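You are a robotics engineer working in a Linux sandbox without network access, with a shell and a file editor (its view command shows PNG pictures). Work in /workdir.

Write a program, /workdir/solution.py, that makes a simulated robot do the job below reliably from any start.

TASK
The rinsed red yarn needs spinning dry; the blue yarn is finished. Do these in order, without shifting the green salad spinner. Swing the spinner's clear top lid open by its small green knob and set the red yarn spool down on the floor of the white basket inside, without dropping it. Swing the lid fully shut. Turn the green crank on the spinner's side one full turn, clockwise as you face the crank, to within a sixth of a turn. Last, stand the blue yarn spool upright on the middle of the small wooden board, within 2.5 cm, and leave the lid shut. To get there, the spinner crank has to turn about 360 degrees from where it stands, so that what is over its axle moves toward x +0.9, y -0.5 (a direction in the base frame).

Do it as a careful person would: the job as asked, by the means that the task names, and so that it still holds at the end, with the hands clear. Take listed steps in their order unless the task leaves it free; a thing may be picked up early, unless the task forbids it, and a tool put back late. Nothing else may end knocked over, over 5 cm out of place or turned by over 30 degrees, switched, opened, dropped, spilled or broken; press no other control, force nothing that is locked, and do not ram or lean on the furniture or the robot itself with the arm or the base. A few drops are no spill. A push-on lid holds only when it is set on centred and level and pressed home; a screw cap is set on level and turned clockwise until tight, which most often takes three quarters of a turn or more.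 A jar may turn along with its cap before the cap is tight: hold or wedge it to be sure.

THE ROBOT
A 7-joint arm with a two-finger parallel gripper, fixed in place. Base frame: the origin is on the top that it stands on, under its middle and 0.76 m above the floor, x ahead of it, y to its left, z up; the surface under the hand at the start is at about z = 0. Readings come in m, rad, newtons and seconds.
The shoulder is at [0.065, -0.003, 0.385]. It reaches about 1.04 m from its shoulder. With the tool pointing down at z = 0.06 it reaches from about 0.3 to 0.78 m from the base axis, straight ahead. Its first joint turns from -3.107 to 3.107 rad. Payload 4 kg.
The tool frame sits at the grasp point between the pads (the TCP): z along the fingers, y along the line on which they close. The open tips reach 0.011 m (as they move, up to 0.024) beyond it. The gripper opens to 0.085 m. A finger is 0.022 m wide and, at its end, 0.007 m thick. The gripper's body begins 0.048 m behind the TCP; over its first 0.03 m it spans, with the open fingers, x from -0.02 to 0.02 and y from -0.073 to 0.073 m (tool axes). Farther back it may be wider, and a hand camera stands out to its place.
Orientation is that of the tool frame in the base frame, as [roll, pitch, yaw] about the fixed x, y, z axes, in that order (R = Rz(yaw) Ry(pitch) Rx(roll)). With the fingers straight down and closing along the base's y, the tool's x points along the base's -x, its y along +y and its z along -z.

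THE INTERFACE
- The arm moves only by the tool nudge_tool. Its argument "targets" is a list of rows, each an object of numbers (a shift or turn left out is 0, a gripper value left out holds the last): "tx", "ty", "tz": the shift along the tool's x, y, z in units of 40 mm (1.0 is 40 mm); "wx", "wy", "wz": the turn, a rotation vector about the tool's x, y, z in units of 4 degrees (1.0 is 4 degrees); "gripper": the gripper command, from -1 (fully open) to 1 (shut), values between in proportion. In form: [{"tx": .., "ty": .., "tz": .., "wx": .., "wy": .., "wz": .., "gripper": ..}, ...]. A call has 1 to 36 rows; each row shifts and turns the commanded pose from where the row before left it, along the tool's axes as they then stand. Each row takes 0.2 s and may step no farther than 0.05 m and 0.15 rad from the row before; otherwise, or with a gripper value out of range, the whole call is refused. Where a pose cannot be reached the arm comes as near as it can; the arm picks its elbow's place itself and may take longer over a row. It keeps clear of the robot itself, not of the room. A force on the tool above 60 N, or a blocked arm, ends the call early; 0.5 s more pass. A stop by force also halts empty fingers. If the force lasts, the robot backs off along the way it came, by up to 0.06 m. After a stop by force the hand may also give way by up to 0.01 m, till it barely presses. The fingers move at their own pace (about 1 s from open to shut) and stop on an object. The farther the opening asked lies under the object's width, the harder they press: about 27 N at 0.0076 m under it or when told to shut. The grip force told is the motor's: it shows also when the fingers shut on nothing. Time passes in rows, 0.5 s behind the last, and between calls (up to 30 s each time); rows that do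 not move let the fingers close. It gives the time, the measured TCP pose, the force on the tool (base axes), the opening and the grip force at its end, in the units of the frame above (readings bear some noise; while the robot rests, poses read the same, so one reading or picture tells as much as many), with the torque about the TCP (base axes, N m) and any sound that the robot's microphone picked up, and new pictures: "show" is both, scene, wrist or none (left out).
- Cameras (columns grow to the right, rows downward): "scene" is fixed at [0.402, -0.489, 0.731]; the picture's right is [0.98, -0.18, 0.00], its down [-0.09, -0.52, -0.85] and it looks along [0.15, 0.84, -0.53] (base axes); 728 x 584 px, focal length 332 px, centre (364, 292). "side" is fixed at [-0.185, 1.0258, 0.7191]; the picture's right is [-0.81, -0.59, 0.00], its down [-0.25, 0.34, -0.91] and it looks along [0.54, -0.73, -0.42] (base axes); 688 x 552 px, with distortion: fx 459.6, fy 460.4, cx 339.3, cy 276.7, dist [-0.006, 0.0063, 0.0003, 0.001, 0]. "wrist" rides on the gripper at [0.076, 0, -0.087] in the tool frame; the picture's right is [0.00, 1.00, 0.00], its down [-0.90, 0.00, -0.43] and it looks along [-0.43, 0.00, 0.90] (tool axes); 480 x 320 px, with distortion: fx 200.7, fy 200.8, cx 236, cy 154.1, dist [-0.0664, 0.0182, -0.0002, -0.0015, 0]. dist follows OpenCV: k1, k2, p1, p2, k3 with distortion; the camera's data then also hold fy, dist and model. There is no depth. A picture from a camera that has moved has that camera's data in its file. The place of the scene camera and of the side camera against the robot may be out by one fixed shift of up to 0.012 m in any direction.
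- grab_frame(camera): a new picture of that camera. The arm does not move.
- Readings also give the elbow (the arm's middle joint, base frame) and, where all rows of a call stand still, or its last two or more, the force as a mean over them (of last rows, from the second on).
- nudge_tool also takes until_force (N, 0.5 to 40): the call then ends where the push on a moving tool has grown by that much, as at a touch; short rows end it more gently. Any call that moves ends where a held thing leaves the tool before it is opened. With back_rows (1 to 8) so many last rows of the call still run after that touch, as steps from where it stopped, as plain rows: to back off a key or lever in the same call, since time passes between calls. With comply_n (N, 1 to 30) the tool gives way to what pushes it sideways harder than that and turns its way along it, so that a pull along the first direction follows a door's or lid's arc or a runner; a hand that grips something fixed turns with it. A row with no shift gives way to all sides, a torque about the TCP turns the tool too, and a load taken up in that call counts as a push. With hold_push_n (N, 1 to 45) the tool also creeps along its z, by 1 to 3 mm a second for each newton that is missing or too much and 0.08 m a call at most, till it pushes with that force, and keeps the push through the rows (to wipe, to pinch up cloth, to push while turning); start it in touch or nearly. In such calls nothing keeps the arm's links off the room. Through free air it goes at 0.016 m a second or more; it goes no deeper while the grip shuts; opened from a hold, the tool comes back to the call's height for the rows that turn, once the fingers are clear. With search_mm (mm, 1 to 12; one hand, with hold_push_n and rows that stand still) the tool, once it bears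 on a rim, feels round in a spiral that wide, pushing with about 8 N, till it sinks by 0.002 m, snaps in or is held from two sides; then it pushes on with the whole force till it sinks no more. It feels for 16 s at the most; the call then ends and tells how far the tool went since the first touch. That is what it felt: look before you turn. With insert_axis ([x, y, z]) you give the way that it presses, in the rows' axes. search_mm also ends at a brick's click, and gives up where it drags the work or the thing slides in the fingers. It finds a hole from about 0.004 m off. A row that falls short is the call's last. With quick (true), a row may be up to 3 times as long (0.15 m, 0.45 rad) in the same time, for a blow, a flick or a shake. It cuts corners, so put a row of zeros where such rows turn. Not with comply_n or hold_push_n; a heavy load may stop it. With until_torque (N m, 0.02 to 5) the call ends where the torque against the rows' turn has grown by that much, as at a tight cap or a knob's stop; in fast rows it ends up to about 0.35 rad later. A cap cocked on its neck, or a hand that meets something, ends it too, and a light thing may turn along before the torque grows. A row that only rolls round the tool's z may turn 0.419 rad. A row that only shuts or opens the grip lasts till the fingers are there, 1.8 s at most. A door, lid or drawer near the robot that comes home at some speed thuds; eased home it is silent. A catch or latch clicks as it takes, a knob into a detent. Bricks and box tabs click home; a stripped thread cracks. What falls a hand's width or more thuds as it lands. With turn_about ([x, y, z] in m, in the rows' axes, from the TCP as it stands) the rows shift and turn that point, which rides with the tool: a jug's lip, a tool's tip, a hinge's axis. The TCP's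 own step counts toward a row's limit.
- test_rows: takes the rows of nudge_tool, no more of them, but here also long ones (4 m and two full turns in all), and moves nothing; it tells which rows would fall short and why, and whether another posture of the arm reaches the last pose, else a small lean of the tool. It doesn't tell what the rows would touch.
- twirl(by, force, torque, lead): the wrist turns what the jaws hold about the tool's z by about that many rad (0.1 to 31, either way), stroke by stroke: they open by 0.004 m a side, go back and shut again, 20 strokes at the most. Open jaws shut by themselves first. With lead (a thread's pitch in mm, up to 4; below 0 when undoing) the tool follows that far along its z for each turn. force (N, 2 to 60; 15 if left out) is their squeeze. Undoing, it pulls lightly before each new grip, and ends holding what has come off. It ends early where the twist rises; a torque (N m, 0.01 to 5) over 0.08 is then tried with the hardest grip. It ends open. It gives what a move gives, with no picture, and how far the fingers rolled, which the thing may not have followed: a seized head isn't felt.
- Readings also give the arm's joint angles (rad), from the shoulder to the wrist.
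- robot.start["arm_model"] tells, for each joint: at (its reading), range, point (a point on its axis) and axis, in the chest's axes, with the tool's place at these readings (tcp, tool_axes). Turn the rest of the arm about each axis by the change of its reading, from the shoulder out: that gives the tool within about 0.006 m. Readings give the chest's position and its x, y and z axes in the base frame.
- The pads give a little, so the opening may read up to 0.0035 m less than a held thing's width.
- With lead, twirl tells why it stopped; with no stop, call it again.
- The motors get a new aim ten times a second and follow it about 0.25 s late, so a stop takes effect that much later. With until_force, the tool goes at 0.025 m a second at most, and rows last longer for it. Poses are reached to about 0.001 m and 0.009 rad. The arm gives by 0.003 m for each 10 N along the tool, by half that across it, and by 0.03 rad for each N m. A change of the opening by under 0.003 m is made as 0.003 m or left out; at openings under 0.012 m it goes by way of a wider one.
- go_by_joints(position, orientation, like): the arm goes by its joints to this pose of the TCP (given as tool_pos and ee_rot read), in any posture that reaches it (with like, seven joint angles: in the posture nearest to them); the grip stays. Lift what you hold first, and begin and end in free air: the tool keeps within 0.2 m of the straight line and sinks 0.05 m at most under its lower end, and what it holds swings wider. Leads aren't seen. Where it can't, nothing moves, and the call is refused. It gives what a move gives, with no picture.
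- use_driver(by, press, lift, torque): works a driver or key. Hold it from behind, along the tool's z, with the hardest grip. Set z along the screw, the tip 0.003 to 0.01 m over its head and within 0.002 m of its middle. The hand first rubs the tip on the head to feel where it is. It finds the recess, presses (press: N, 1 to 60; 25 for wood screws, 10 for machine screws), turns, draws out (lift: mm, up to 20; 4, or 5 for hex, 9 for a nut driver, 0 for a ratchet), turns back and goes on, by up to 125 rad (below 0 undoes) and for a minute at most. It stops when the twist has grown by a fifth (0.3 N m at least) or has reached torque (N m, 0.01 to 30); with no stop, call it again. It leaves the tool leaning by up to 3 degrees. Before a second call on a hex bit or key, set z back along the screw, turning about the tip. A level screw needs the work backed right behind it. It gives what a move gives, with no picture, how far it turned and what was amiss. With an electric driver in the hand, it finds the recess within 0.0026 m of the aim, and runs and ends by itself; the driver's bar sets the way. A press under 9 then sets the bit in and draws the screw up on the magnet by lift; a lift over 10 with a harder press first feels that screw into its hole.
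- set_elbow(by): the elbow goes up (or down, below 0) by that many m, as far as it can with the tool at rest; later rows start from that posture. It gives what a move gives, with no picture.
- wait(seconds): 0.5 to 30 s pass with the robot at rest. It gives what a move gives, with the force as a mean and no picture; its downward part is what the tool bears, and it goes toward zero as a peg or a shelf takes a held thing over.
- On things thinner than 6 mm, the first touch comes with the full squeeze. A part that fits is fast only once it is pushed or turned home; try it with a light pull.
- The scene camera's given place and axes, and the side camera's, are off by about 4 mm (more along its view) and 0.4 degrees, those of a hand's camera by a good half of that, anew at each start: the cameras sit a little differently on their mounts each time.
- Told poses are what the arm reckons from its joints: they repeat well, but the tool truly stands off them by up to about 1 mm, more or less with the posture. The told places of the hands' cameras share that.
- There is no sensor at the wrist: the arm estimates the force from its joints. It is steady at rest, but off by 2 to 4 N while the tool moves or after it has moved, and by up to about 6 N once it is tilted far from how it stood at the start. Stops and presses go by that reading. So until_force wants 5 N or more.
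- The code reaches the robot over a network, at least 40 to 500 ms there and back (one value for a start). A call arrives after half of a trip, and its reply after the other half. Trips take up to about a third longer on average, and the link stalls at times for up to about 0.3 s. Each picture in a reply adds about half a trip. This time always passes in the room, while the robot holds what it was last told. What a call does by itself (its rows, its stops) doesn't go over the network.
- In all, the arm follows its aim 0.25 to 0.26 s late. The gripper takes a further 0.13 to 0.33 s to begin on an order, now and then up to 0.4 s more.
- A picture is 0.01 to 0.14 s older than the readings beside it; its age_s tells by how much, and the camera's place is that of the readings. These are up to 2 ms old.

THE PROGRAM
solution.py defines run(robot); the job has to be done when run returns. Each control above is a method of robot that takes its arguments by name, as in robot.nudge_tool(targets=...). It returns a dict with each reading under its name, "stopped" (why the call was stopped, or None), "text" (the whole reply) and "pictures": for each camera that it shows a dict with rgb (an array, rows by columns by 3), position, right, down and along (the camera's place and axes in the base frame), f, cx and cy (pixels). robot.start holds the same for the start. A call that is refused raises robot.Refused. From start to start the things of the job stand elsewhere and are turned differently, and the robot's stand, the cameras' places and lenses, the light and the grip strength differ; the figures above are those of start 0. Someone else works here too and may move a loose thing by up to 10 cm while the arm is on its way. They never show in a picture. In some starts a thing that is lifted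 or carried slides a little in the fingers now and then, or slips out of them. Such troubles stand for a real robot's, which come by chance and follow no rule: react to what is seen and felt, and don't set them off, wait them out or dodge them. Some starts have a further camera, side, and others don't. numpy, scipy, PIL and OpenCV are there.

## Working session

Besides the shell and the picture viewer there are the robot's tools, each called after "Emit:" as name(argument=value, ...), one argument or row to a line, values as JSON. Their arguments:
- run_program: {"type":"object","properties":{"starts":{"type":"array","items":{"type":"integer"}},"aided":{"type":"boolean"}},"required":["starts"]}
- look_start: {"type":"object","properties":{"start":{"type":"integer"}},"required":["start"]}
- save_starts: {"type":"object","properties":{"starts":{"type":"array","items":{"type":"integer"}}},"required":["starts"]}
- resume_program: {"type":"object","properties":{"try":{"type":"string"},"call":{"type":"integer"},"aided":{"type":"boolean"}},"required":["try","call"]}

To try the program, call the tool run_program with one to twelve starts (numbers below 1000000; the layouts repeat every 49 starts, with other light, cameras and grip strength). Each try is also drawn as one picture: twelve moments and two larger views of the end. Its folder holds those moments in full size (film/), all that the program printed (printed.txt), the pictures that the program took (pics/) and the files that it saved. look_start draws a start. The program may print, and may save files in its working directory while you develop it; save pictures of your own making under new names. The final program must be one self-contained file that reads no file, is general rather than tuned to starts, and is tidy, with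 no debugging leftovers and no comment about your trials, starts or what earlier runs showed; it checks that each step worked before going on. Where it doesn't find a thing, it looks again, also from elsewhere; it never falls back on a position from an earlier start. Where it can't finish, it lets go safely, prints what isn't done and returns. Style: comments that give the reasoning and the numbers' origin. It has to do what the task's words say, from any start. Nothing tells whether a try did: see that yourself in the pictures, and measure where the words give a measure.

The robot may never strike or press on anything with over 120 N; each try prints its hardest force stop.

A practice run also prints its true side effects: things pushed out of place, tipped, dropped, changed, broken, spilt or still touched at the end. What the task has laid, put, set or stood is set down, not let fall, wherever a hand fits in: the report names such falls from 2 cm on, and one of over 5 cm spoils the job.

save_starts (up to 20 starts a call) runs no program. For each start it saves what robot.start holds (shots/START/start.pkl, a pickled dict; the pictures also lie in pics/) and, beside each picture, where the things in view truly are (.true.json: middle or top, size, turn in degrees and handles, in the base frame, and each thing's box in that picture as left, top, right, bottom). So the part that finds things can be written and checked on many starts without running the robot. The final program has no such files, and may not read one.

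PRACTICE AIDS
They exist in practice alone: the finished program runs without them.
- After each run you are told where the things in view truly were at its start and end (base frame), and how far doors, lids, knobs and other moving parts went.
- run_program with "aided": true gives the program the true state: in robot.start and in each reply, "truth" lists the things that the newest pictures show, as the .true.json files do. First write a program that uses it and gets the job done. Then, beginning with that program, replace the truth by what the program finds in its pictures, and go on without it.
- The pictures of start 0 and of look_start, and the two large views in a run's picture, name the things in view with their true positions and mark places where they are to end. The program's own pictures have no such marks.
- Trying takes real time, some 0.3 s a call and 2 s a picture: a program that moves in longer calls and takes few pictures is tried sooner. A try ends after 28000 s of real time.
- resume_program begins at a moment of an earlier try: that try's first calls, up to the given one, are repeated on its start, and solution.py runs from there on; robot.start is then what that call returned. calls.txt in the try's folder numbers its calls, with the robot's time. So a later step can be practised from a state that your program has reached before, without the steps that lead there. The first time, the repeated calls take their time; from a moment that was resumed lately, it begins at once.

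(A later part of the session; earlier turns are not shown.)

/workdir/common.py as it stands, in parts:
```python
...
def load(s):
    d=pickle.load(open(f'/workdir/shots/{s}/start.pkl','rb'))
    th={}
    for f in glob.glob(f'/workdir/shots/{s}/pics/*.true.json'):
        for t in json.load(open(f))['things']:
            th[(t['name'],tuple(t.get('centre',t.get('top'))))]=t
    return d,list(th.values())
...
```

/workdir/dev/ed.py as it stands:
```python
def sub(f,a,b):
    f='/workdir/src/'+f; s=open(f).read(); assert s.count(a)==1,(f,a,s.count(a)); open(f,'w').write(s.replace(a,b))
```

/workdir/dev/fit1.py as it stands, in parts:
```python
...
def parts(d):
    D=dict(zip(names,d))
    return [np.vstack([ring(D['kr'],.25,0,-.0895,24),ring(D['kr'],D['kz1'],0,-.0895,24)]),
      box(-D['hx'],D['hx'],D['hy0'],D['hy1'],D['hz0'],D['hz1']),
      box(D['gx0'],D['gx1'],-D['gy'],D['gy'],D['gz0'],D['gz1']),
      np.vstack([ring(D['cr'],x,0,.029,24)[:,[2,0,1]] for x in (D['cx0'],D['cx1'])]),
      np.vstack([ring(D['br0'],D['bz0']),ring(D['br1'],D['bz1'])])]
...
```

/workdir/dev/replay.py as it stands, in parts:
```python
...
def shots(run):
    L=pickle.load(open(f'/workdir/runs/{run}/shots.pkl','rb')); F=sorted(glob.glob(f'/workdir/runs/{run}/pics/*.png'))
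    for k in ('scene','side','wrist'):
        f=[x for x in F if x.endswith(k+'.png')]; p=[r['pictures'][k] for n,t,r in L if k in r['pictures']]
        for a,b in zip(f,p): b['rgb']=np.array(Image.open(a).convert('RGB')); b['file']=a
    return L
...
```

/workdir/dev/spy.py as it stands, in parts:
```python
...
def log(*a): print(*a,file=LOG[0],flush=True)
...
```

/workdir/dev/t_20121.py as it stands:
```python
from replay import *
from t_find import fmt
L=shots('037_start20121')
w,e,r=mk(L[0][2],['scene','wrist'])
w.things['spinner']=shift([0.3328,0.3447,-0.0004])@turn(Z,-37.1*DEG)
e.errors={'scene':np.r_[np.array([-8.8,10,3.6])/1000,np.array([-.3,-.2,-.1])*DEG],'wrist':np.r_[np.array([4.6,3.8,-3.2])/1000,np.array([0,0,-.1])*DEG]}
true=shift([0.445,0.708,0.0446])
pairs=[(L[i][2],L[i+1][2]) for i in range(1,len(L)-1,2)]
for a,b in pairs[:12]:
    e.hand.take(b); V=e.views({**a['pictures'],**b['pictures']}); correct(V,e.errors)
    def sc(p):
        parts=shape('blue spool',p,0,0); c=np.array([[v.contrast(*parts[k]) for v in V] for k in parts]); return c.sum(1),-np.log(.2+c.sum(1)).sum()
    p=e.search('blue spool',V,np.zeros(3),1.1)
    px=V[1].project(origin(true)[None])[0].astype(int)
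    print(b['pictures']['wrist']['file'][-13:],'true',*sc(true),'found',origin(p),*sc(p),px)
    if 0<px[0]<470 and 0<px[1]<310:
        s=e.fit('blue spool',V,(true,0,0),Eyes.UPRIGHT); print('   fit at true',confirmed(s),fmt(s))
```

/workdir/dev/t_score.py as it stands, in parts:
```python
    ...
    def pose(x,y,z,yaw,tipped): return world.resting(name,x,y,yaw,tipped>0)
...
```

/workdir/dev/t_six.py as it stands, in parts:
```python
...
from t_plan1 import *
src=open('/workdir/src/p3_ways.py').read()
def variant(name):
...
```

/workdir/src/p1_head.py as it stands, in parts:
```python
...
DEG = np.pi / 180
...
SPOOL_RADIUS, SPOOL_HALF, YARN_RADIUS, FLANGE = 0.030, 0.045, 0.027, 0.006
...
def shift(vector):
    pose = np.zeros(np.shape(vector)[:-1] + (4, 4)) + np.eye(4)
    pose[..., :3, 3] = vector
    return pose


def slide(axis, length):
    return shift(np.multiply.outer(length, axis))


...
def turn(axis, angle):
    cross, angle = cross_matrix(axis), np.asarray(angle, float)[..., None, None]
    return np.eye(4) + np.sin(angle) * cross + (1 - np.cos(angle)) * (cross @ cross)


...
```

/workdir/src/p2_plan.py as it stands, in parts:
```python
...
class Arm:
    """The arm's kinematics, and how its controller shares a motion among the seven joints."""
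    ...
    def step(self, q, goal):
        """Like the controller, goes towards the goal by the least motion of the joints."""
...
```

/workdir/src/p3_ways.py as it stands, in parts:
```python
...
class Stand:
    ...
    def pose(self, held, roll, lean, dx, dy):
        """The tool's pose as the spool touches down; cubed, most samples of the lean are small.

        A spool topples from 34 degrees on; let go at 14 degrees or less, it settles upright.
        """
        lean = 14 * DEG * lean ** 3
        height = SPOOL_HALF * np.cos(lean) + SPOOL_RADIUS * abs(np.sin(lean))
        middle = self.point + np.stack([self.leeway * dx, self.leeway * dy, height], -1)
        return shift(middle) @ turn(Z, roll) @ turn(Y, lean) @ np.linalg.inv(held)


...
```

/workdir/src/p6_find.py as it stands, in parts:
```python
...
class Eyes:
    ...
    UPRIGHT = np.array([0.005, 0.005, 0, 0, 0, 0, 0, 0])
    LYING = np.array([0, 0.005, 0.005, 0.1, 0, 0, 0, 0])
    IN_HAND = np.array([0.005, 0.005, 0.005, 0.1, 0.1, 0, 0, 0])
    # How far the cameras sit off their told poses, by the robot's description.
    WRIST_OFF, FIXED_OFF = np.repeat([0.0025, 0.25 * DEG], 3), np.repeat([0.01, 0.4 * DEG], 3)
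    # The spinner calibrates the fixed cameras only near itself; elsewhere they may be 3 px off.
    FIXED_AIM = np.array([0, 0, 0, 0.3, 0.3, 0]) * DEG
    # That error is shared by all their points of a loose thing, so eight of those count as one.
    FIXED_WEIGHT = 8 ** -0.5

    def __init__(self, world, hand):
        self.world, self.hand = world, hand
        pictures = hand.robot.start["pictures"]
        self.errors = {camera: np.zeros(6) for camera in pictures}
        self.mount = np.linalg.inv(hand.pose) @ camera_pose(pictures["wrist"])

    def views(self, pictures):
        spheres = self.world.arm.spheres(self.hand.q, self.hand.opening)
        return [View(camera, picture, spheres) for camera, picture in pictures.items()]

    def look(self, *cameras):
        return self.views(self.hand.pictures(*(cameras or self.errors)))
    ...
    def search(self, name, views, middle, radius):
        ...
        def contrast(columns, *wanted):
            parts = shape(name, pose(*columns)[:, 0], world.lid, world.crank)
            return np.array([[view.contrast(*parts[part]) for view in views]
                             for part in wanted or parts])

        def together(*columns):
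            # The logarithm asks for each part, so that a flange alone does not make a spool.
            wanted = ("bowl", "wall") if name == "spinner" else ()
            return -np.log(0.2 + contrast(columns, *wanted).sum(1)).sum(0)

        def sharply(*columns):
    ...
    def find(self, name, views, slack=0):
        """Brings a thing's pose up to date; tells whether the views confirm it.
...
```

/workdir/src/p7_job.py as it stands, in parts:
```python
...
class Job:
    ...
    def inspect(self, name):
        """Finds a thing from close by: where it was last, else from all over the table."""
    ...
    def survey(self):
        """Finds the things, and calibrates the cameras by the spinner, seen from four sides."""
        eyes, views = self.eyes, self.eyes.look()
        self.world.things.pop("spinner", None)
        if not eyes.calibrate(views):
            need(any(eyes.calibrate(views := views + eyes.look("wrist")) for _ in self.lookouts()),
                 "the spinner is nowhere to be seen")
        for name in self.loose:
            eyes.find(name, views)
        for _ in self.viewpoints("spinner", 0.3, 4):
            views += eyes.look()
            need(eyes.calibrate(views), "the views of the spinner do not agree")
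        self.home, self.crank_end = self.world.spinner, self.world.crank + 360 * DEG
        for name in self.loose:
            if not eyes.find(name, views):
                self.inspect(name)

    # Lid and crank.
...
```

```bash
cd /workdir && cp -r src old/v10 && cd dev && cat ed.py && cat > e_cues.py <<'E'
from ed import sub
sub('p6_find.py','''            return np.array([[view.contrast(*parts[part]) for view in views]
                             for part in wanted or parts])
''','''            return np.array([[view.contrast(*parts[part]) for view in views] for part in wanted])
''')
sub('p6_find.py','''            # The logarithm asks for each part, so that a flange alone does not make a spool.
            wanted = ("bowl", "wall") if name == "spinner" else ()
            return -np.log(0.2 + contrast(columns, *wanted).sum(1)).sum(0)
''','''            cues = self.CUES[name.split()[-1]]
            return -np.log(contrast(columns, *cues).sum(1).T + list(cues.values())).sum(1)
''')
sub('p6_find.py','''    FIXED_WEIGHT = 8 ** -0.5
''','''    FIXED_WEIGHT = 8 ** -0.5
    # The parts by which a thing is sought.  Their scores multiply, each with this much added in
    # case it is hidden; yarn gets least, as the room is full of wood that could pass for a flange.
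    CUES = {"spinner": {"bowl": 0.2, "wall": 0.2}, "board": {"board": 0.2},
            "spool": {"top": 0.2, "yarn": 0.05}}
''')
sub('p7_job.py','''            if not eyes.find(name, views):
                self.inspect(name)
''','''            # What stays hidden now is sought again in every picture, and before its own step.
            if not eyes.find(name, views):
                with contextlib.suppress(Setback):
                    self.inspect(name)
''')
E
PYTHONPATH=. python e_cues.py && python t_20121.py | grep -v "fit at"; sed -n 1,200p ../runs/037_start20135/log.txt | grep -n "stand_blue" | head -5; grep -n "stand_blue\|blue spool" ../runs/037_start20135/log.txt | tail -75 | cut -c1-220
```

```text
def sub(f,a,b):
    f='/workdir/src/'+f; s=open(f).read(); assert s.count(a)==1,(f,a,s.count(a)); open(f,'w').write(s.replace(a,b))
002_wrist.png true [0.995 0.    0.267] 2.191568 found [0.449 0.733 0.03 ] [0.991 0.    0.501] 1.7902739 [429 113]
008_wrist.png true [0.972 0.    0.   ] 3.060563 found [-0.179  0.621  0.03 ] [0.437 0.    0.324] 2.7069304 [284 139]
018_wrist.png true [0.005 0.    0.   ] 4.8053184 found [-0.458  0.127  0.03 ] [0.672 0.    0.405] 2.2484996 [328 -43]
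027_wrist.png true [0. 0. 0.] 4.828314 found [ 0.731 -0.038  0.03 ] [0.788 0.    0.208] 2.517993 [ -37 -290]
038_wrist.png true [0.23 0.   0.  ] 4.062992 found [-0.19   0.236  0.03 ] [1.21  0.    0.248] 2.068872 [291 115]
045_wrist.png true [1.024 0.    0.471] 1.8068134 found [0.445 0.704 0.045] [1.031 0.    0.549] 1.6911505 [ 64 180]
052_wrist.png true [0.004 0.    0.   ] 4.8084087 found [0.177 0.851 0.03 ] [0.812 0.072 0.188] 2.2371943 [-164 -170]
058_wrist.png true [0.976 0.    0.506] 1.7953842 found [0.446 0.705 0.045] [1.009 0.    0.556] 1.6989317 [ 64 181]
063_wrist.png true [1.    0.009 0.301] 2.072573 found [0.448 0.702 0.045] [0.942 0.    0.424] 1.9484596 [184  88]
074_wrist.png true [0. 0. 0.] 4.828314 found [-0.172  0.507  0.03 ] [0.524 0.046 0.339] 2.3415408 [ 37 343]
080_wrist.png true [0.941 0.    0.309] 2.1520908 found [0.452 0.751 0.03 ] [0.912 0.    0.583] 1.7475153 [223  52]
091_wrist.png true [0.947 0.    0.   ] 3.0817757 found [ 0.728 -0.164  0.03 ] [0.524 0.    0.229] 2.7780457 [271 107]
194:170 stand_blue/inspect/close_by/viewpoints/travel go_by 0 t 457.9 [0.8008, -0.0674, 0.46] F [-0.5, -1.3, -1.2] op 0.036 0.1 q [-0.204, 0.607, -0.075, 1.07, -0.183, 0.799, -1.15] elb 0.003  
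198:173 stand_blue/fetch/inspect/close_by/viewpoints/travel go_by 0 t 463.9 [0.6263, -0.094, 0.4474] F [-1.6, -2.8, 1.2] op 0.036 0.1 q [-0.457, 0.431, -0.091, 1.304, -0.435, 1.171, -0.279] elb 0.001  
199:174 stand_blue/fetch/inspect/close_by/viewpoints/travel go_by 0 t 467.5 [0.4732, -0.0497, 0.4964] F [0.2, -2.1, 1.0] op 0.036 0.1 q [-0.731, 0.262, -0.131, 1.527, -0.689, 1.552, 0.599] elb 0.002  
5:   fit blue spool OK 2 [0.523  0.0741 0.3515] yaw -167.0 tilt 0 d 9.8  to 32/39 fo 9/10 ya 35/38 
31:   fit blue spool OK 10 [0.5319 0.0779 0.344 ] yaw -167.0 tilt 0 d 9.7  to 188/189 fo 23/26 ya 104/128 
39:   fit blue spool OK 2 [0.5333 0.0794 0.344 ] yaw -167.0 tilt 0 d 2.0  to 21/21 fo 0/0 ya 15/17 
49:   fit blue spool OK 2 [0.5333 0.0794 0.344 ] yaw -167.0 tilt 0 d 2.1  to 21/21 fo 0/0 ya 15/17 
54:   fit blue spool OK 2 [0.5333 0.0795 0.344 ] yaw -167.0 tilt 0 d 2.1  to 21/21 fo 0/0 ya 15/17 
60:   fit blue spool OK 2 [0.5333 0.0794 0.344 ] yaw -167.0 tilt 0 d 2.1  to 21/21 fo 0/0 ya 15/17 
72:   fit blue spool OK 2 [0.5333 0.0795 0.344 ] yaw -167.0 tilt 0 d 2.0  to 21/21 fo 0/1 ya 16/18 
80:   fit blue spool OK 2 [0.5334 0.0794 0.344 ] yaw -167.0 tilt 0 d 2.1  to 21/21 fo 0/0 ya 15/17 
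90:   fit blue spool OK 2 [0.5328 0.0794 0.344 ] yaw -167.0 tilt 0 d 1.7  to 13/13 fo 0/0 ya 11/13 
99:   fit blue spool OK 2 [0.5334 0.0794 0.344 ] yaw -167.0 tilt 0 d 2.1  to 21/21 fo 0/1 ya 15/17 
108:   fit blue spool OK 2 [0.532  0.0783 0.344 ] yaw -167.0 tilt 0 d 0.3  to 41/53 fo 21/23 ya 34/36 
121:   fit blue spool OK 2 [0.5311 0.0779 0.344 ] yaw -167.0 tilt 0 d 0.9  to 24/28 fo 13/14 ya 31/33 
134:   fit blue spool OK 2 [0.5326 0.0792 0.344 ] yaw -167.0 tilt 0 d 2.0  to 29/35 fo 0/0 ya 22/24 
145:   fit blue spool OK 2 [0.5298 0.0769 0.344 ] yaw -167.0 tilt 0 d 3.6  to 31/31 fo 0/1 ya 16/17 
158:   fit blue spool OK 2 [0.5316 0.0781 0.344 ] yaw -167.0 tilt 0 d 1.5  to 81/81 fo 7/8 ya 21/30 
171:   fit blue spool OK 2 [0.5313 0.0778 0.344 ] yaw -167.0 tilt 0 d 0.5  to 69/79 fo 28/29 ya 38/41 
184:   fit blue spool OK 2 [0.5318 0.0783 0.344 ] yaw -167.0 tilt 0 d 0.7  to 46/72 fo 24/26 ya 36/38 
193:   fit blue spool OK 2 [0.531  0.0782 0.344 ] yaw -167.0 tilt 0 d 0.7  to 39/50 fo 22/23 ya 30/33 
194:170 stand_blue/inspect/close_by/viewpoints/travel go_by 0 t 457.9 [0.8008, -0.0674, 0.46] F [-0.5, -1.3, -1.2] op 0.036 0.1 q [-0.204, 0.607, -0.075, 1.07, -0.183, 0.799, -1.15] elb 0.003  
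197:   fit blue spool OK 2 [0.5329 0.0796 0.344 ] yaw -167.0 tilt 0 d 2.3  to 21/21 fo 1/1 ya 16/17 
198:173 stand_blue/fetch/inspect/close_by/viewpoints/travel go_by 0 t 463.9 [0.6263, -0.094, 0.4474] F [-1.6, -2.8, 1.2] op 0.036 0.1 q [-0.457, 0.431, -0.091, 1.304, -0.435, 1.171, -0.279] elb 0.001  
199:174 stand_blue/fetch/inspect/close_by/viewpoints/travel go_by 0 t 467.5 [0.4732, -0.0497, 0.4964] F [0.2, -2.1, 1.0] op 0.036 0.1 q [-0.731, 0.262, -0.131, 1.527, -0.689, 1.552, 0.599] elb 0.002  
202:   fit blue spool OK 2 [0.5315 0.0794 0.344 ] yaw -167.0 tilt 0 d 1.3  to 41/44 fo 11/15 ya 28/32 
203:177 stand_blue/fetch/pick nudge 1 t 471.3 [0.4734, -0.0497, 0.4962] F [0.1, -2.0, 1.0] op 0.0848 0.1 q [-0.731, 0.264, -0.131, 1.527, -0.689, 1.552, 0.597] elb 0.000  
204:178 stand_blue/fetch/pick/approach/travel go_by 0 t 477.2 [0.513, 0.0105, 0.4435] F [0.9, -2.1, 1.1] op 0.0848 0.1 q [-0.623, 0.38, -0.232, 1.557, -0.681, 1.398, 1.902] elb 0.004  
207:   fit blue spool OK 2 [0.5318 0.0786 0.344 ] yaw -167.0 tilt 0 d 0.8  to 63/63 fo 12/14 ya 14/21 
208:181 stand_blue/fetch/pick nudge 12 t 484.2 [0.5317, 0.0768, 0.3701] F [-2.0, -2.5, 2.1] op 0.0848 0.2 q [-0.496, 0.447, -0.278, 1.717, -0.726, 1.108, 1.934] elb 0.000  
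209:182 stand_blue/fetch/pick nudge 1 t 486.6 [0.5316, 0.0765, 0.3705] F [-2.0, -2.6, 2.1] op 0.0592 42.6 q [-0.497, 0.445, -0.278, 1.717, -0.726, 1.108, 1.934] elb 0.000  
210:183 stand_blue/fetch/pick nudge 7 t 488.9 [0.5312, 0.0764, 0.4516] F [0.6, -1.6, 0.7] op 0.0592 42.5 q [-0.501, 0.358, -0.274, 1.567, -0.698, 1.293, 1.782] elb 0.001  
211:184 stand_blue/deliver/put/approach/travel go_by 0 t 493.3 [0.6865, -0.0049, 0.4847] F [-1.1, -2.0, 0.4] op 0.0592 42.1 q [-0.356, 0.499, -0.119, 1.169, -0.574, 1.175, 1.257] elb 0.003  
212:185 stand_blue/deliver/put/approach/travel go_by 0 t 496.0 [0.8193, -0.0641, 0.5562] F [-1.0, -0.3, -1.7] op 0.0592 43.5 q [-0.243, 0.637, -0.021, 0.785, -0.421, 1.03, 0.714] elb 0.001  
213:186 stand_blue/deliver/put/approach/travel go_by 0 t 499.0 [0.9202, -0.0535, 0.4629] F [-1.2, 0.3, -1.5] op 0.0592 42.3 q [-0.061, 0.935, 0.061, 0.466, -0.096, 0.983, 0.068] elb 0.004  
214:   fit blue spool OK 2 [ 0.9222 -0.048   0.4363] yaw 178.1 tilt 8 d 5.6  to 43/45 fo 0/0 ya 15/15 
217:189 stand_blue/deliver/put/approach/travel go_by 0 t 503.4 [0.9191, -0.0556, 0.4639] F [-1.0, -1.1, -0.8] op 0.0592 43.0 q [-0.065, 0.935, 0.042, 0.459, -0.065, 0.991, 0.26] elb 0.002  
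218:   fit blue spool OK 2 [ 0.9227 -0.05    0.4361] yaw -173.8 tilt 6 d 4.5  to 44/47 fo 0/0 ya 16/16 
221:192 stand_blue/deliver/put nudge 8 t 508.8 [0.9294, -0.0572, 0.4091] F [-0.4, 0.8, -2.1] op 0.0592 42.6 q [-0.024, 1.025, 0.093, 0.415, -0.007, 1.0, 0.251] elb 0.002  
222:193 stand_blue/deliver/put nudge 19 t 512.8 [0.9297, -0.0575, 0.388] F [-1.5, -2.2, -0.4] op 0.0592 42.2 q [-0.019, 1.014, 0.094, 0.503, -0.002, 0.923, 0.25] elb 0.000 stopped in row 15: the force on the tool changed
223:194 stand_blue/deliver/put/release nudge 1 t 514.5 [0.9298, -0.0576, 0.3879] F [-1.3, -2.2, -0.9] op 0.0848 0.3 q [-0.019, 1.014, 0.094, 0.503, -0.002, 0.923, 0.25] elb 0.000  
224:195 stand_blue/deliver/put nudge 7 t 516.8 [0.8656, -0.0472, 0.4637] F [-0.3, 0.0, -2.3] op 0.0848 0.2 q [0.007, 0.77, 0.096, 0.763, 0.017, 0.909, 0.243] elb 0.001  
225:196 stand_blue/inspect/close_by/viewpoints/travel go_by 0 t 520.4 [0.8005, -0.0963, 0.5131] F [-2.1, 0.0, -2.2] op 0.0848 0.0 q [-0.305, 0.661, -0.016, 0.827, -0.464, 1.08, -0.522] elb 0.002  
228:   fit blue spool OK 2 [ 0.9239 -0.0693  0.356 ] yaw -173.6 tilt 0 d 16.6  to 44/44 fo 0/0 ya 37/47 
229:199 stand_blue/inspect/close_by/viewpoints/travel go_by 0 t 523.9 [0.8003, -0.1087, 0.4604] F [0.3, -1.3, -1.6] op 0.0848 0.2 q [-0.36, 0.702, -0.059, 0.915, -0.503, 1.016, -0.394] elb 0.003  
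232:   fit blue spool OK 2 [ 0.9238 -0.0689  0.356 ] yaw -173.6 tilt 0 d 0.4  to 43/48 fo 0/0 ya 32/43 
233:202 stand_blue/fetch/inspect/close_by/viewpoints/travel go_by 0 t 527.2 [0.7881, -0.1198, 0.5077] F [-1.1, -3.2, -0.5] op 0.0848 0.1 q [-0.401, 0.649, -0.084, 0.89, -0.504, 1.056, -0.309] elb 0.003  
236:   fit blue spool OK 2 [ 0.9238 -0.0688  0.356 ] yaw -173.6 tilt 0 d 0.2  to 37/38 fo 0/0 ya 33/43 
237:205 stand_blue/fetch/pick/approach/travel go_by 0 t 533.5 [0.8515, -0.0815, 0.4527] F [-2.1, -1.8, -2.4] op 0.0848 0.0 q [-0.237, 0.716, -0.068, 0.962, -0.335, 0.745, 0.548] elb 0.002  
240:   fit blue spool OK 2 [ 0.9231 -0.0694  0.356 ] yaw -173.6 tilt 0 d 0.9  to 46/46 fo 0/0 ya 33/37 
241:208 stand_blue/fetch/pick nudge 12 t 540.4 [0.9215, -0.07, 0.3825] F [0.0, -0.6, -0.9] op 0.0848 0.0 q [-0.182, 0.948, -0.04, 0.719, -0.318, 0.744, 0.506] elb 0.001  
242:209 stand_blue/fetch/pick nudge 1 t 542.8 [0.9213, -0.07, 0.3818] F [-0.6, -1.5, -1.3] op 0.0584 42.9 q [-0.183, 0.953, -0.04, 0.709, -0.318, 0.757, 0.501] elb 0.000  
243:210 stand_blue/fetch/pick nudge 7 t 545.9 [0.9213, -0.0699, 0.4638] F [-2.2, -1.5, -1.6] op 0.0584 43.2 q [-0.175, 0.958, -0.009, 0.443, -0.295, 1.0, 0.422] elb 0.001  
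244:211 stand_blue/deliver/put/approach/travel go_by 0 t 548.2 [0.9258, -0.0545, 0.4632] F [-0.8, -0.1, -1.7] op 0.0584 43.3 q [-0.117, 0.949, 0.045, 0.457, -0.258, 0.972, 0.305] elb 0.003  
245:   fit blue spool OK 2 [ 0.9247 -0.0513  0.437 ] yaw -173.2 tilt 5 d 4.4  to 43/44 fo 0/0 ya 14/15 
248:214 stand_blue/deliver/put nudge 8 t 553.6 [0.9301, -0.0559, 0.4065] F [-1.3, 0.7, -3.4] op 0.0584 42.8 q [-0.099, 0.909, 0.01, 0.75, -0.185, 0.665, 0.34] elb 0.003  
249:215 stand_blue/deliver/put nudge 19 t 558.0 [0.9306, -0.0556, 0.3843] F [-0.8, -0.5, -1.0] op 0.0588 43.3 q [-0.103, 0.92, 0.002, 0.798, -0.188, 0.609, 0.351] elb 0.000 stopped in row 17: the force on the tool change
250:216 stand_blue/deliver/put/release nudge 1 t 559.8 [0.9305, -0.0556, 0.3842] F [-0.2, -0.8, -1.5] op 0.0853 0.1 q [-0.101, 0.916, 0.002, 0.813, -0.187, 0.59, 0.354] elb 0.000  
251:217 stand_blue/deliver/put nudge 7 t 562.1 [0.856, -0.0589, 0.4508] F [-1.6, -0.3, -2.6] op 0.0853 0.0 q [-0.133, 0.67, -0.024, 1.08, -0.187, 0.571, 0.375] elb 0.001  
252:218 stand_blue/inspect/close_by/viewpoints/travel go_by 0 t 566.0 [0.7862, -0.0892, 0.4993] F [-1.0, -1.2, 1.8] op 0.0853 0.1 q [-0.297, 0.552, -0.026, 1.11, -0.508, 0.831, -0.234] elb 0.002  
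255:   fit blue spool OK 2 [ 0.9348 -0.059   0.356 ] yaw -173.7 tilt 0 d 6.3  to 52/53 fo 0/0 ya 43/48 
```

```bash
cd /workdir && cat runs/037_start20122/printed.txt; grep -n -i "stop\|REFUSED\|force\|blocked\|short" runs/037_start20122/log.txt | cut -c1-420 | head
```

```text
Trying to turn the crank: the arm stopped short (out of reach).
All done.
82:70 load_red/deliver/put nudge 18 t 193.6 [0.2948, 0.2202, 0.1986] F [3.3, -1.0, -0.6] op 0.0592 38.8 q [0.026, 0.674, -0.449, 1.974, -0.241, 0.906, 2.482] elb 0.000 stopped in row 14: the force on the tool changed by as much as was asked; the commanded pose now lies on the row's line, as far along as the tool got ["stopped in row 14: the force on the tool changed by as much as was asked; the commanded pose now lie
188:165 turn_crank/swing nudge 14 t 389.8 [0.0991, 0.245, 0.1044] F [2.7, -2.6, -0.7] op 0.0217 39.1 q [1.073, 1.185, -0.456, 1.614, 0.271, 1.4, 1.147] elb 0.120  ["out of reach, approached as far as the arm can: row 5 (row 5: the arm would meet the robot's body; short by 0.003 m and 0.052 rad)"]
248:216 stand_blue/deliver/put nudge 19 t 501.8 [0.7185, 0.2991, 0.0844] F [2.8, -0.6, -1.6] op 0.0589 38.5 q [0.476, 1.176, -0.099, 0.967, 0.421, 0.815, 2.11] elb 0.000 stopped in row 17: the force on the tool changed by as much as was asked; the commanded pose now lies on the row's line, as far along as the tool got ["stopped in row 17: the force on the tool changed by as much as was asked; the commanded pose now l
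```

```bash
cd /workdir/dev && cat > e_foot.py <<'E'
from ed import sub
sub('p3_ways.py','''        height = SPOOL_HALF * np.cos(lean) + SPOOL_RADIUS * abs(np.sin(lean))
        middle = self.point + np.stack([self.leeway * dx, self.leeway * dy, height], -1)
        return shift(middle) @ turn(Z, roll) @ turn(Y, lean) @ np.linalg.inv(held)
''','''        offset = np.stack([self.leeway * dx, self.leeway * dy, SPOOL_RADIUS * abs(np.sin(lean))], -1)
        foot = shift(self.point + offset) @ turn(Z, roll) @ turn(Y, lean)
        return foot @ slide(Z, SPOOL_HALF) @ np.linalg.inv(held)
''')
sub('p3_ways.py','''        offset = np.stack([self.leeway * dx, self.leeway * dy, SPOOL_RADIUS * abs(np.sin(lean))], -1)
''','''        raised = SPOOL_RADIUS * abs(np.sin(lean))
        offset = np.stack([self.leeway * dx, self.leeway * dy, raised], -1)
''')
E
PYTHONPATH=. python e_foot.py; cat t_plan1.py; export OMP_NUM_THREADS=1 OPENBLAS_NUM_THREADS=1
(timeout 560 python t_plan1.py s $(seq 0 2 47) > /tmp/p0.txt 2>&1 & timeout 560 python t_plan1.py s $(seq 1 2 47) > /tmp/p1.txt 2>&1; wait); cat /tmp/p0.txt /tmp/p1.txt | sort -n | cut -c1-230
```

```text
from lib import *
import lib
_best=best; last=[0]; _search=search; seen=[]
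def search(*a,**k):
    r=_search(*a,**k); seen.append(r); return r
def best(*a):
    seen.clear()
    try: return _best(*a)
    finally: last[0]=min(seen,key=lambda r:r[1])
lib.search=search; lib.best=best
def dg(v): return np.round(np.array(v)/DEG).astype(int)
def test(s,d,w,parts):
    T=tool_of(d); mount=np.linalg.inv(T)@cam_of(d['pictures']['wrist']); out=[]; t0=time.time(); Q=[np.array(d['joint angles'])]
    pl=lambda:Planner(w,Q[0])
    def go(P,q,then=(),**k):
        e=between(P,w.arm.pose(q)); assert norm(e[:3])<.003 and norm(e[3:])<.02,e
        r=w.route(Q[0],q,k.get('opening',.085)); Q[0]=q
        for leg in then: Q[0]=w.arm.follow(Q[0],leg)[-1]
        return len(r)-1
    def attempt(f):
        try: f()
        except Setback as e: out.append('!!!! %s %s %.0f'%(e,last[0][0],last[0][1]))
    def looks():
        e=[]
        for i in range(4):
            P,q=pl().look(mount,origin(w.spinner)+LID_TOP*Z,.3,50*DEG,e); e.append(P); out.append('L%.1f/%d'%(last[0][1],go(P,q)))
    def stroke(lever,q,way,goal):
        st=np.array(way()[1:])
        n=go(back(st[0],PART_BACK),q,[st,back(st[-1:],PART_BACK)],opening=lever.passing); setattr(w,lever.moves,goal); return n
    def lid(op):
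        p=pl().lid(op); c=last[0]; out.append('lid%s s%.1f %.1f/%d'%(dg(np.r_[c[0][:4],c[0][4]**3]),c[0][5],c[1],stroke(KNOB,*p)))
    def carry(name,stand):
        go(*pl().look(mount,origin(w.things[name]),.3,25*DEG,[]))
        q,way,held=pl().pick(name,stand); P=way()[1]; c=last[0]; n=go(back(P,SPOOL_BACK),q,[P[None],above(P[None],.08)]); del w.things[name]
        w.held=held; q,way,_=pl().put(name,lambda:stand); top,hov,P=way(); c2=last[0]; n2=go(top,q,[line(top,hov,5),P[None],back(P[None],.1)],held=held,opening=.06); w.things[name]=P@held; w.held=None
        out.append('%s q3 %d tilt %d slant %.1f lean %.0f %.1f,%.1f/%d/%d'%(name[:3],dg(c[0][0]),dg(c[0][3]),c2[0][1],14*c2[0][3]**3,c[1],c2[1],n,n2))
    def crank():
        o=[]; home=w.spinner
        try:
          while w.crank<2*np.pi-10*DEG and len(o)<30:
            y=pl().steadying(home,2*np.pi); p=pl().crank(home,2*np.pi); c=last[0]; n=stroke(HANDLE,*p); w.things['spinner']=w.spinner@twist(y); o.append('%d(%d,%.1f/%d)%s'%(dg(p[2]),dg(c[0][3]),c[1],n,(y*[1e3,1e3,0,0,0,1/DEG])[[0,1,5]].round(1) if y.any() else ''))
        finally: out.append('\n     crank '+' '.join(o))
    if 'l' in parts: attempt(looks)
    if 'k' in parts: attempt(lambda:lid(True))
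    w.lid=max(w.lid,84*DEG)
    if 's' in parts: attempt(lambda:carry('red spool',Stand(origin(w.spinner)+BASKET_FLOOR*Z,.025,.15)))
    w.things.pop('red spool',0)
    if 'k' in parts: attempt(lambda:lid(False))
    w.lid=0.
    if 'c' in parts: attempt(crank)
    if 's' in parts: attempt(lambda:carry('blue spool',Stand(origin(w.things['board'])+BOARD_TOP*Z,0,.08)))
    print(s,'%.0fs'%(time.time()-t0),' '.join(out),flush=True)
if __name__=='__main__':
    for s in map(int,sys.argv[2:]): test(s,*world_of(s),sys.argv[1])
0 8s red q3 13 tilt 5 slant 0.0 lean 0 0.5,0.3/1/2 blu q3 1 tilt 9 slant 0.0 lean -0 0.3,0.2/1/1
1 7s red q3 -7 tilt -7 slant 0.0 lean 0 0.6,0.3/1/3 blu q3 22 tilt -18 slant 0.0 lean -0 0.5,0.3/1/1
2 7s red q3 3 tilt 11 slant 0.0 lean -0 0.6,0.4/1/3 blu q3 3 tilt -18 slant 0.0 lean 0 0.4,0.2/1/1
3 7s red q3 30 tilt -6 slant 0.0 lean 0 0.8,0.4/1/3 blu q3 -13 tilt 9 slant 0.0 lean -0 0.4,0.2/1/1
4 5s red q3 -49 tilt 37 slant 0.0 lean -4 3.0,1.4/1/3 blu q3 13 tilt 23 slant 0.0 lean -0 0.6,0.2/1/2
5 6s red q3 -25 tilt 16 slant 0.0 lean 0 0.8,0.4/1/3 blu q3 -3 tilt 15 slant 0.0 lean 0 0.5,0.2/1/1
6 22s red q3 -14 tilt 25 slant 0.3 lean -0 2.9,1.4/1/2 blu q3 13 tilt 38 slant 0.1 lean 0 3.0,1.1/2/2
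7 6s red q3 -4 tilt 7 slant 0.0 lean 0 0.4,0.3/1/3 blu q3 5 tilt -8 slant 0.0 lean 0 0.3,0.2/1/1
8 8s red q3 16 tilt 28 slant 0.4 lean 0 2.9,1.4/1/3 blu q3 20 tilt 27 slant 0.1 lean -0 2.2,1.0/1/1
9 5s red q3 -4 tilt 10 slant 0.0 lean 0 0.6,0.4/1/3 blu q3 4 tilt 15 slant 0.0 lean 0 0.5,0.2/1/1
10 5s red q3 0 tilt 8 slant 0.0 lean -0 0.4,0.2/1/2 blu q3 -2 tilt 12 slant 0.0 lean 0 0.4,0.2/1/1
11 5s red q3 27 tilt 9 slant 0.0 lean -0 0.8,0.4/1/4 blu q3 -2 tilt 22 slant 0.1 lean 0 0.6,0.2/1/1
12 5s red q3 -6 tilt 7 slant 0.0 lean -0 0.4,0.3/1/2 blu q3 -4 tilt 26 slant 0.0 lean -0 0.7,0.2/1/1
13 7s red q3 -4 tilt 14 slant 0.0 lean -0 0.9,0.6/1/4 blu q3 -12 tilt -11 slant 0.0 lean -0 0.5,0.2/2/3
14 6s red q3 -5 tilt 14 slant 0.2 lean 0 0.8,0.5/1/4 blu q3 3 tilt -15 slant 0.0 lean 0 0.6,0.3/1/1
15 7s red q3 10 tilt -6 slant 0.0 lean -0 0.5,0.3/1/2 blu q3 0 tilt -20 slant 0.0 lean -0 0.6,0.2/1/1
16 6s red q3 78 tilt 32 slant 0.0 lean 0 3.1,0.9/2/3 blu q3 -8 tilt 25 slant 0.0 lean 0 0.6,0.2/1/1
17 5s red q3 -1 tilt 9 slant 0.0 lean -0 0.5,0.4/1/2 blu q3 -2 tilt -24 slant 0.0 lean -0 0.6,0.2/1/1
18 5s red q3 -16 tilt 7 slant 0.0 lean 0 0.6,0.3/2/3 blu q3 -11 tilt -24 slant 0.1 lean -0 0.7,0.3/1/2
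19 5s red q3 -5 tilt 7 slant 0.0 lean -0 0.5,0.3/1/3 blu q3 1 tilt 7 slant 0.0 lean 0 0.3,0.1/1/1
20 5s red q3 -18 tilt 9 slant 0.0 lean 0 0.6,0.3/1/3 blu q3 12 tilt 24 slant 0.0 lean 0 0.6,0.2/1/1
21 5s red q3 -10 tilt 20 slant 0.1 lean 0 0.7,0.4/1/3 blu q3 2 tilt 24 slant 0.1 lean -0 0.6,0.2/1/1
22 5s red q3 30 tilt 8 slant 0.0 lean -0 0.7,0.4/1/3 blu q3 13 tilt 24 slant 0.0 lean 0 0.6,0.2/1/1
23 8s red q3 -39 tilt 12 slant 0.0 lean -0 1.3,0.5/2/2 blu q3 14 tilt -26 slant 0.0 lean 0 0.8,0.3/1/1
24 4s red q3 -13 tilt 17 slant 0.0 lean -0 0.8,0.4/2/4 blu q3 5 tilt -31 slant 0.1 lean 0 0.9,0.2/1/1
25 5s red q3 5 tilt 22 slant 0.2 lean 0 1.2,0.7/1/3 blu q3 -4 tilt -4 slant 0.0 lean -0 0.3,0.2/1/1
26 7s red q3 4 tilt 9 slant 0.0 lean -0 0.6,0.3/2/4 blu q3 7 tilt -18 slant 0.0 lean 0 0.5,0.2/1/1
27 5s red q3 -58 tilt 20 slant 0.0 lean -0 1.7,0.5/2/3 blu q3 -3 tilt 15 slant 0.0 lean -0 0.4,0.2/1/1
28 6s red q3 13 tilt -7 slant 0.0 lean 0 0.6,0.4/1/4 blu q3 -1 tilt -17 slant 0.0 lean 0 1.0,0.2/2/2
29 5s red q3 -18 tilt -7 slant 0.0 lean 0 0.5,0.3/1/2 blu q3 2 tilt 24 slant 0.0 lean 0 0.5,0.2/1/1
30 5s red q3 30 tilt 11 slant 0.1 lean -0 0.7,0.4/1/3 blu q3 -4 tilt 18 slant 0.0 lean 0 0.5,0.1/1/1
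31 5s red q3 -16 tilt 3 slant 0.0 lean 0 0.5,0.4/1/2 blu q3 9 tilt 26 slant 0.0 lean -0 0.7,0.1/1/1
32 17s red q3 78 tilt 39 slant 0.0 lean -6 5.6,1.9/4/3 blu q3 -6 tilt 13 slant 0.0 lean 0 0.4,0.2/1/1
33 5s red q3 -24 tilt 15 slant 0.0 lean 0 0.9,0.4/1/2 blu q3 7 tilt -14 slant 0.0 lean 0 0.5,0.3/1/1
34 5s red q3 -31 tilt -6 slant 0.0 lean 0 0.6,0.3/2/3 blu q3 -1 tilt 13 slant 0.0 lean -0 0.4,0.2/1/1
35 5s red q3 -43 tilt 15 slant 0.0 lean -0 1.1,0.4/1/2 blu q3 1 tilt -19 slant 0.1 lean 0 0.6,0.2/1/1
36 5s red q3 -20 tilt -8 slant 0.0 lean -0 0.8,0.4/1/2 blu q3 7 tilt -14 slant 0.0 lean -0 0.4,0.2/1/1
37 5s red q3 26 tilt 15 slant 0.2 lean -0 1.0,0.5/1/4 blu q3 5 tilt -7 slant 0.0 lean -0 0.3,0.2/1/1
38 4s red q3 -32 tilt 39 slant 0.0 lean -8 3.4,1.8/2/4 blu q3 -12 tilt 23 slant 0.0 lean 0 0.6,0.2/1/1
39 8s red q3 23 tilt -11 slant 0.1 lean 0 2.1,0.7/2/3 blu q3 0 tilt 23 slant 0.0 lean -0 0.7,0.3/1/2
40 9s red q3 -9 tilt 23 slant 0.0 lean -0 3.7,2.4/1/3 blu q3 0 tilt 20 slant 0.1 lean 0 2.1,1.0/1/1
41 6s red q3 74 tilt 23 slant 0.0 lean 0 2.0,0.6/2/3 blu q3 9 tilt 8 slant 0.0 lean -0 0.3,0.1/1/1
42 6s red q3 -10 tilt -6 slant 0.0 lean -0 0.6,0.4/1/3 blu q3 0 tilt -16 slant 0.0 lean 0 0.4,0.2/1/1
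43 5s red q3 -6 tilt -5 slant 0.1 lean -0 0.4,0.4/1/2 blu q3 -7 tilt -23 slant 0.0 lean 0 0.7,0.2/1/1
44 18s red q3 -2 tilt 24 slant 0.4 lean -0 3.0,1.4/1/2 blu q3 12 tilt -55 slant 0.3 lean -0 3.5,1.3/1/2
45 13s red q3 5 tilt 42 slant 0.0 lean -6 4.5,2.4/1/4 blu q3 -3 tilt 43 slant 0.3 lean -0 2.8,1.1/1/2
46 24s red q3 21 tilt 18 slant 0.2 lean 0 1.1,0.5/2/4 blu q3 -16 tilt -6 slant 0.0 lean 0 0.3,0.1/1/1
47 6s red q3 -7 tilt 9 slant 0.0 lean 0 0.7,0.5/1/2 blu q3 -5 tilt -10 slant 0.0 lean 0 0.3,0.2/1/1
```

```bash
cd /workdir/dev && grep -n "deliver" -A1 ../runs/037_start20135/log.txt | grep "fit " | cut -c1-150; cat > t_held.py <<'E'
from replay import *
import re
# For each carry: the spool's tilt that follows from the pick (kinematics) against the in-hand fit's.
for run in sys.argv[1:]:
    L=shots(run) if False else pickle.load(open(f'/workdir/runs/{run}/shots.pkl','rb')); arm=Arm(L[0][2])
    spool={}; held=None; out=[]
    for l in open(f'/workdir/runs/{run}/log.txt'):
        m=re.match(r'\s+fit (\w+) spool OK \d+ \[(.*?)\] yaw \S+ tilt (\d+) d (\S+)\s+(.*)',l)
        if m:
            p=np.array(m[2].split(),float)
            if held is not None and m[1]==name:
                T=arm.pose(q)@held; out.append('%s kin %.0f fit %s d%s [%s]'%(name,np.arccos(min(1,T[2,2]))/DEG,m[3],m[4],m[5].strip()))
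            else: spool[m[1]]=p
            continue
        m=re.match(r'\d+ (\S+) .* op (\S+) (\S+) q (\[.*?\])',l)
        if m:
            q=np.array(eval(m[4])); op=float(m[2])
            if 'pick' in m[1] and .05<op<.065 and held is None:
                name='red' if 'red' in m[1] else 'blue'; held=np.linalg.inv(arm.pose(q))@shift(spool[name])
            if 'release' in m[1]:
                T=arm.pose(q)@held; out.append('REL %s kin %.0f'%(name,np.arccos(min(1,T[2,2]))/DEG)); held=None
    print(run,' | '.join(out))
E
python t_held.py $(ls -d ../runs/037_start* ../runs/035_start* | xargs -n1 basename)
```

```text
69-   fit red spool OK 2 [0.5752 0.3755 0.6177] yaw -112.3 tilt 10 d 1.4  to 54/60 fo 2/2 ya 21/21 
77-   fit spinner OK 2 [0.5691 0.3631 0.299 ] yaw -112.3 tilt 0 d 0.8 lid 93.6 crank -1.0 bo 33/34 hi 71/99 ge 6/8 kn 15/15 ha 16/16 
214-   fit blue spool OK 2 [ 0.9222 -0.048   0.4363] yaw 178.1 tilt 8 d 5.6  to 43/45 fo 0/0 ya 15/15 
218-   fit blue spool OK 2 [ 0.9227 -0.05    0.4361] yaw -173.8 tilt 6 d 4.5  to 44/47 fo 0/0 ya 16/16 
245-   fit blue spool OK 2 [ 0.9247 -0.0513  0.437 ] yaw -173.2 tilt 5 d 4.4  to 43/44 fo 0/0 ya 14/15 
035_start19606 red kin 1 fit 1 d2.5 [to 50/56 fo 22/26 ya 40/40] | REL red kin 0 | blue kin 0 fit 3 d3.1 [to 49/56 fo 5/5 ya 46/46] | REL blue kin 3
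035_start19609 red kin 0 fit 1 d1.5 [to 57/59 fo 15/39 ya 65/65] | REL red kin 1 | blue kin 0 fit 1 d1.7 [to 52/73 fo 8/11 ya 85/88] | REL blue kin 1
035_start19623 red kin 0 fit 1 d3.4 [to 63/70 fo 38/58 ya 72/74] | REL red kin 1 | blue kin 1 fit 4 d1.7 [to 38/41 fo 8/13 ya 34/42] | REL blue kin 4
035_start19626 red kin 0 fit 1 d1.0 [to 48/63 fo 0/25 ya 58/58] | REL red kin 1 | blue kin 0 fit 0 d1.8 [to 71/77 fo 3/7 ya 84/96] | REL blue kin 1
035_start19631 red kin 0 fit 1 d1.2 [to 67/74 fo 47/47 ya 76/77] | REL red kin 0 | blue kin 0 fit 1 d1.2 [to 76/77 fo 16/18 ya 72/84] | REL blue kin 0
035_start19632 red kin 9 fit 9 d2.0 [to 73/84 fo 11/21 ya 55/55] | REL red kin 9 | blue kin 0 fit 1 d4.2 [to 68/78 fo 6/9 ya 60/79] | REL blue kin 1
035_start19634 red kin 0 fit 1 d3.9 [to 58/62 fo 53/54 ya 62/64] | REL red kin 1 | blue kin 0 fit 0 d5.5 [to 73/80 fo 14/17 ya 83/91] | REL blue kin 1
035_start19638 red kin 7 fit 7 d3.0 [to 67/79 fo 15/15 ya 39/39] | REL red kin 7 | blue kin 0 fit 0 d0.8 [to 71/87 fo 28/29 ya 83/85] | REL blue kin 0
035_start19640 red kin 0 fit 1 d2.2 [to 50/79 fo 24/40 ya 52/60] | REL red kin 1 | blue kin 0 fit 2 d1.7 [to 46/46 fo 8/10 ya 41/48] | REL blue kin 2
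035_start19644 red kin 0 fit 0 d0.6 [to 60/62 fo 22/25 ya 43/50] | REL red kin 0 | blue kin 0 fit 3 d5.1 [to 47/57 fo 10/11 ya 45/54] | REL blue kin 2
035_start19645 red kin 10 fit 15 d2.7 [to 65/71 fo 1/1 ya 40/41] | REL red kin 5 | blue kin 0 fit 2 d3.1 [to 56/65 fo 8/11 ya 41/48] | REL blue kin 1
035_start19646 red kin 0 fit 1 d1.9 [to 50/54 fo 29/29 ya 41/41] | REL red kin 1 | blue kin 0 fit 2 d2.8 [to 50/84 fo 7/13 ya 89/91] | REL blue kin 1
037_start20096 red kin 0 fit 1 d2.3 [to 53/59 fo 5/5 ya 18/18] | REL red kin 1 | blue kin 0 fit 2 d3.7 [to 52/52 fo 0/0 ya 18/18] | REL blue kin 2
037_start20098 red kin 0 fit 2 d2.8 [to 51/58 fo 10/10 ya 25/25] | REL red kin 3 | blue kin 1 fit 5 d1.0 [to 33/33 fo 0/0 ya 10/14] | REL blue kin 4
037_start20102 red kin 0 fit 1 d3.6 [to 60/61 fo 21/33 ya 55/55] | REL red kin 1 | blue kin 0 fit 1 d1.6 [to 49/68 fo 9/10 ya 56/58] | REL blue kin 1
037_start20113 red kin 0 fit 0 d2.7 [to 52/63 fo 11/41 ya 47/47] | REL red kin 0 | blue kin 0 fit 6 d3.2 [to 30/31 fo 1/1 ya 12/17] | REL blue kin 6
037_start20117 red kin 0 fit 1 d1.1 [to 52/65 fo 7/8 ya 23/23] | REL red kin 1 | blue kin 0 fit 1 d3.0 [to 53/53 fo 2/2 ya 38/41] | REL blue kin 1
037_start20121 
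037_start20122 red kin 10 fit 9 d2.6 [to 52/72 fo 2/4 ya 18/18] | REL red kin 12 | blue kin 0 fit 1 d2.6 [to 67/67 fo 4/5 ya 32/59] | REL blue kin 1
037_start20128 red kin 1 fit 1 d2.9 [to 54/63 fo 5/5 ya 21/21] | REL red kin 3 | blue kin 1 fit 4 d3.6 [to 56/76 fo 18/20 ya 46/52] | REL blue kin 5
037_start20129 red kin 0 fit 1 d1.7 [to 68/70 fo 37/40 ya 50/61] | REL red kin 0 | blue kin 1 fit 3 d2.5 [to 32/32 fo 0/0 ya 0/0] | REL blue kin 3
037_start20134 red kin 0 fit 0 d3.0 [to 43/51 fo 16/16 ya 20/21] | REL red kin 0 | blue kin 0 fit 3 d3.4 [to 46/48 fo 1/1 ya 18/19] | REL blue kin 3
037_start20135 red kin 8 fit 10 d1.4 [to 54/60 fo 2/2 ya 21/21] | REL red kin 7 | blue kin 0 fit 8 d5.6 [to 43/45 fo 0/0 ya 15/15] | blue kin 8 fit 6 d4.5 [to 44/47 fo 0/0 ya 16/16] | REL blue kin 14 | blue kin 0 fit 5 d4.4 [to 43/44 fo 0/0 ya 14/15] | REL blue kin 5
037_start20136 red kin 0 fit 0 d1.0 [to 58/59 fo 26/27 ya 21/30] | REL red kin 1 | blue kin 0 fit 1 d3.1 [to 48/65 fo 2/2 ya 39/50] | REL blue kin 1
```

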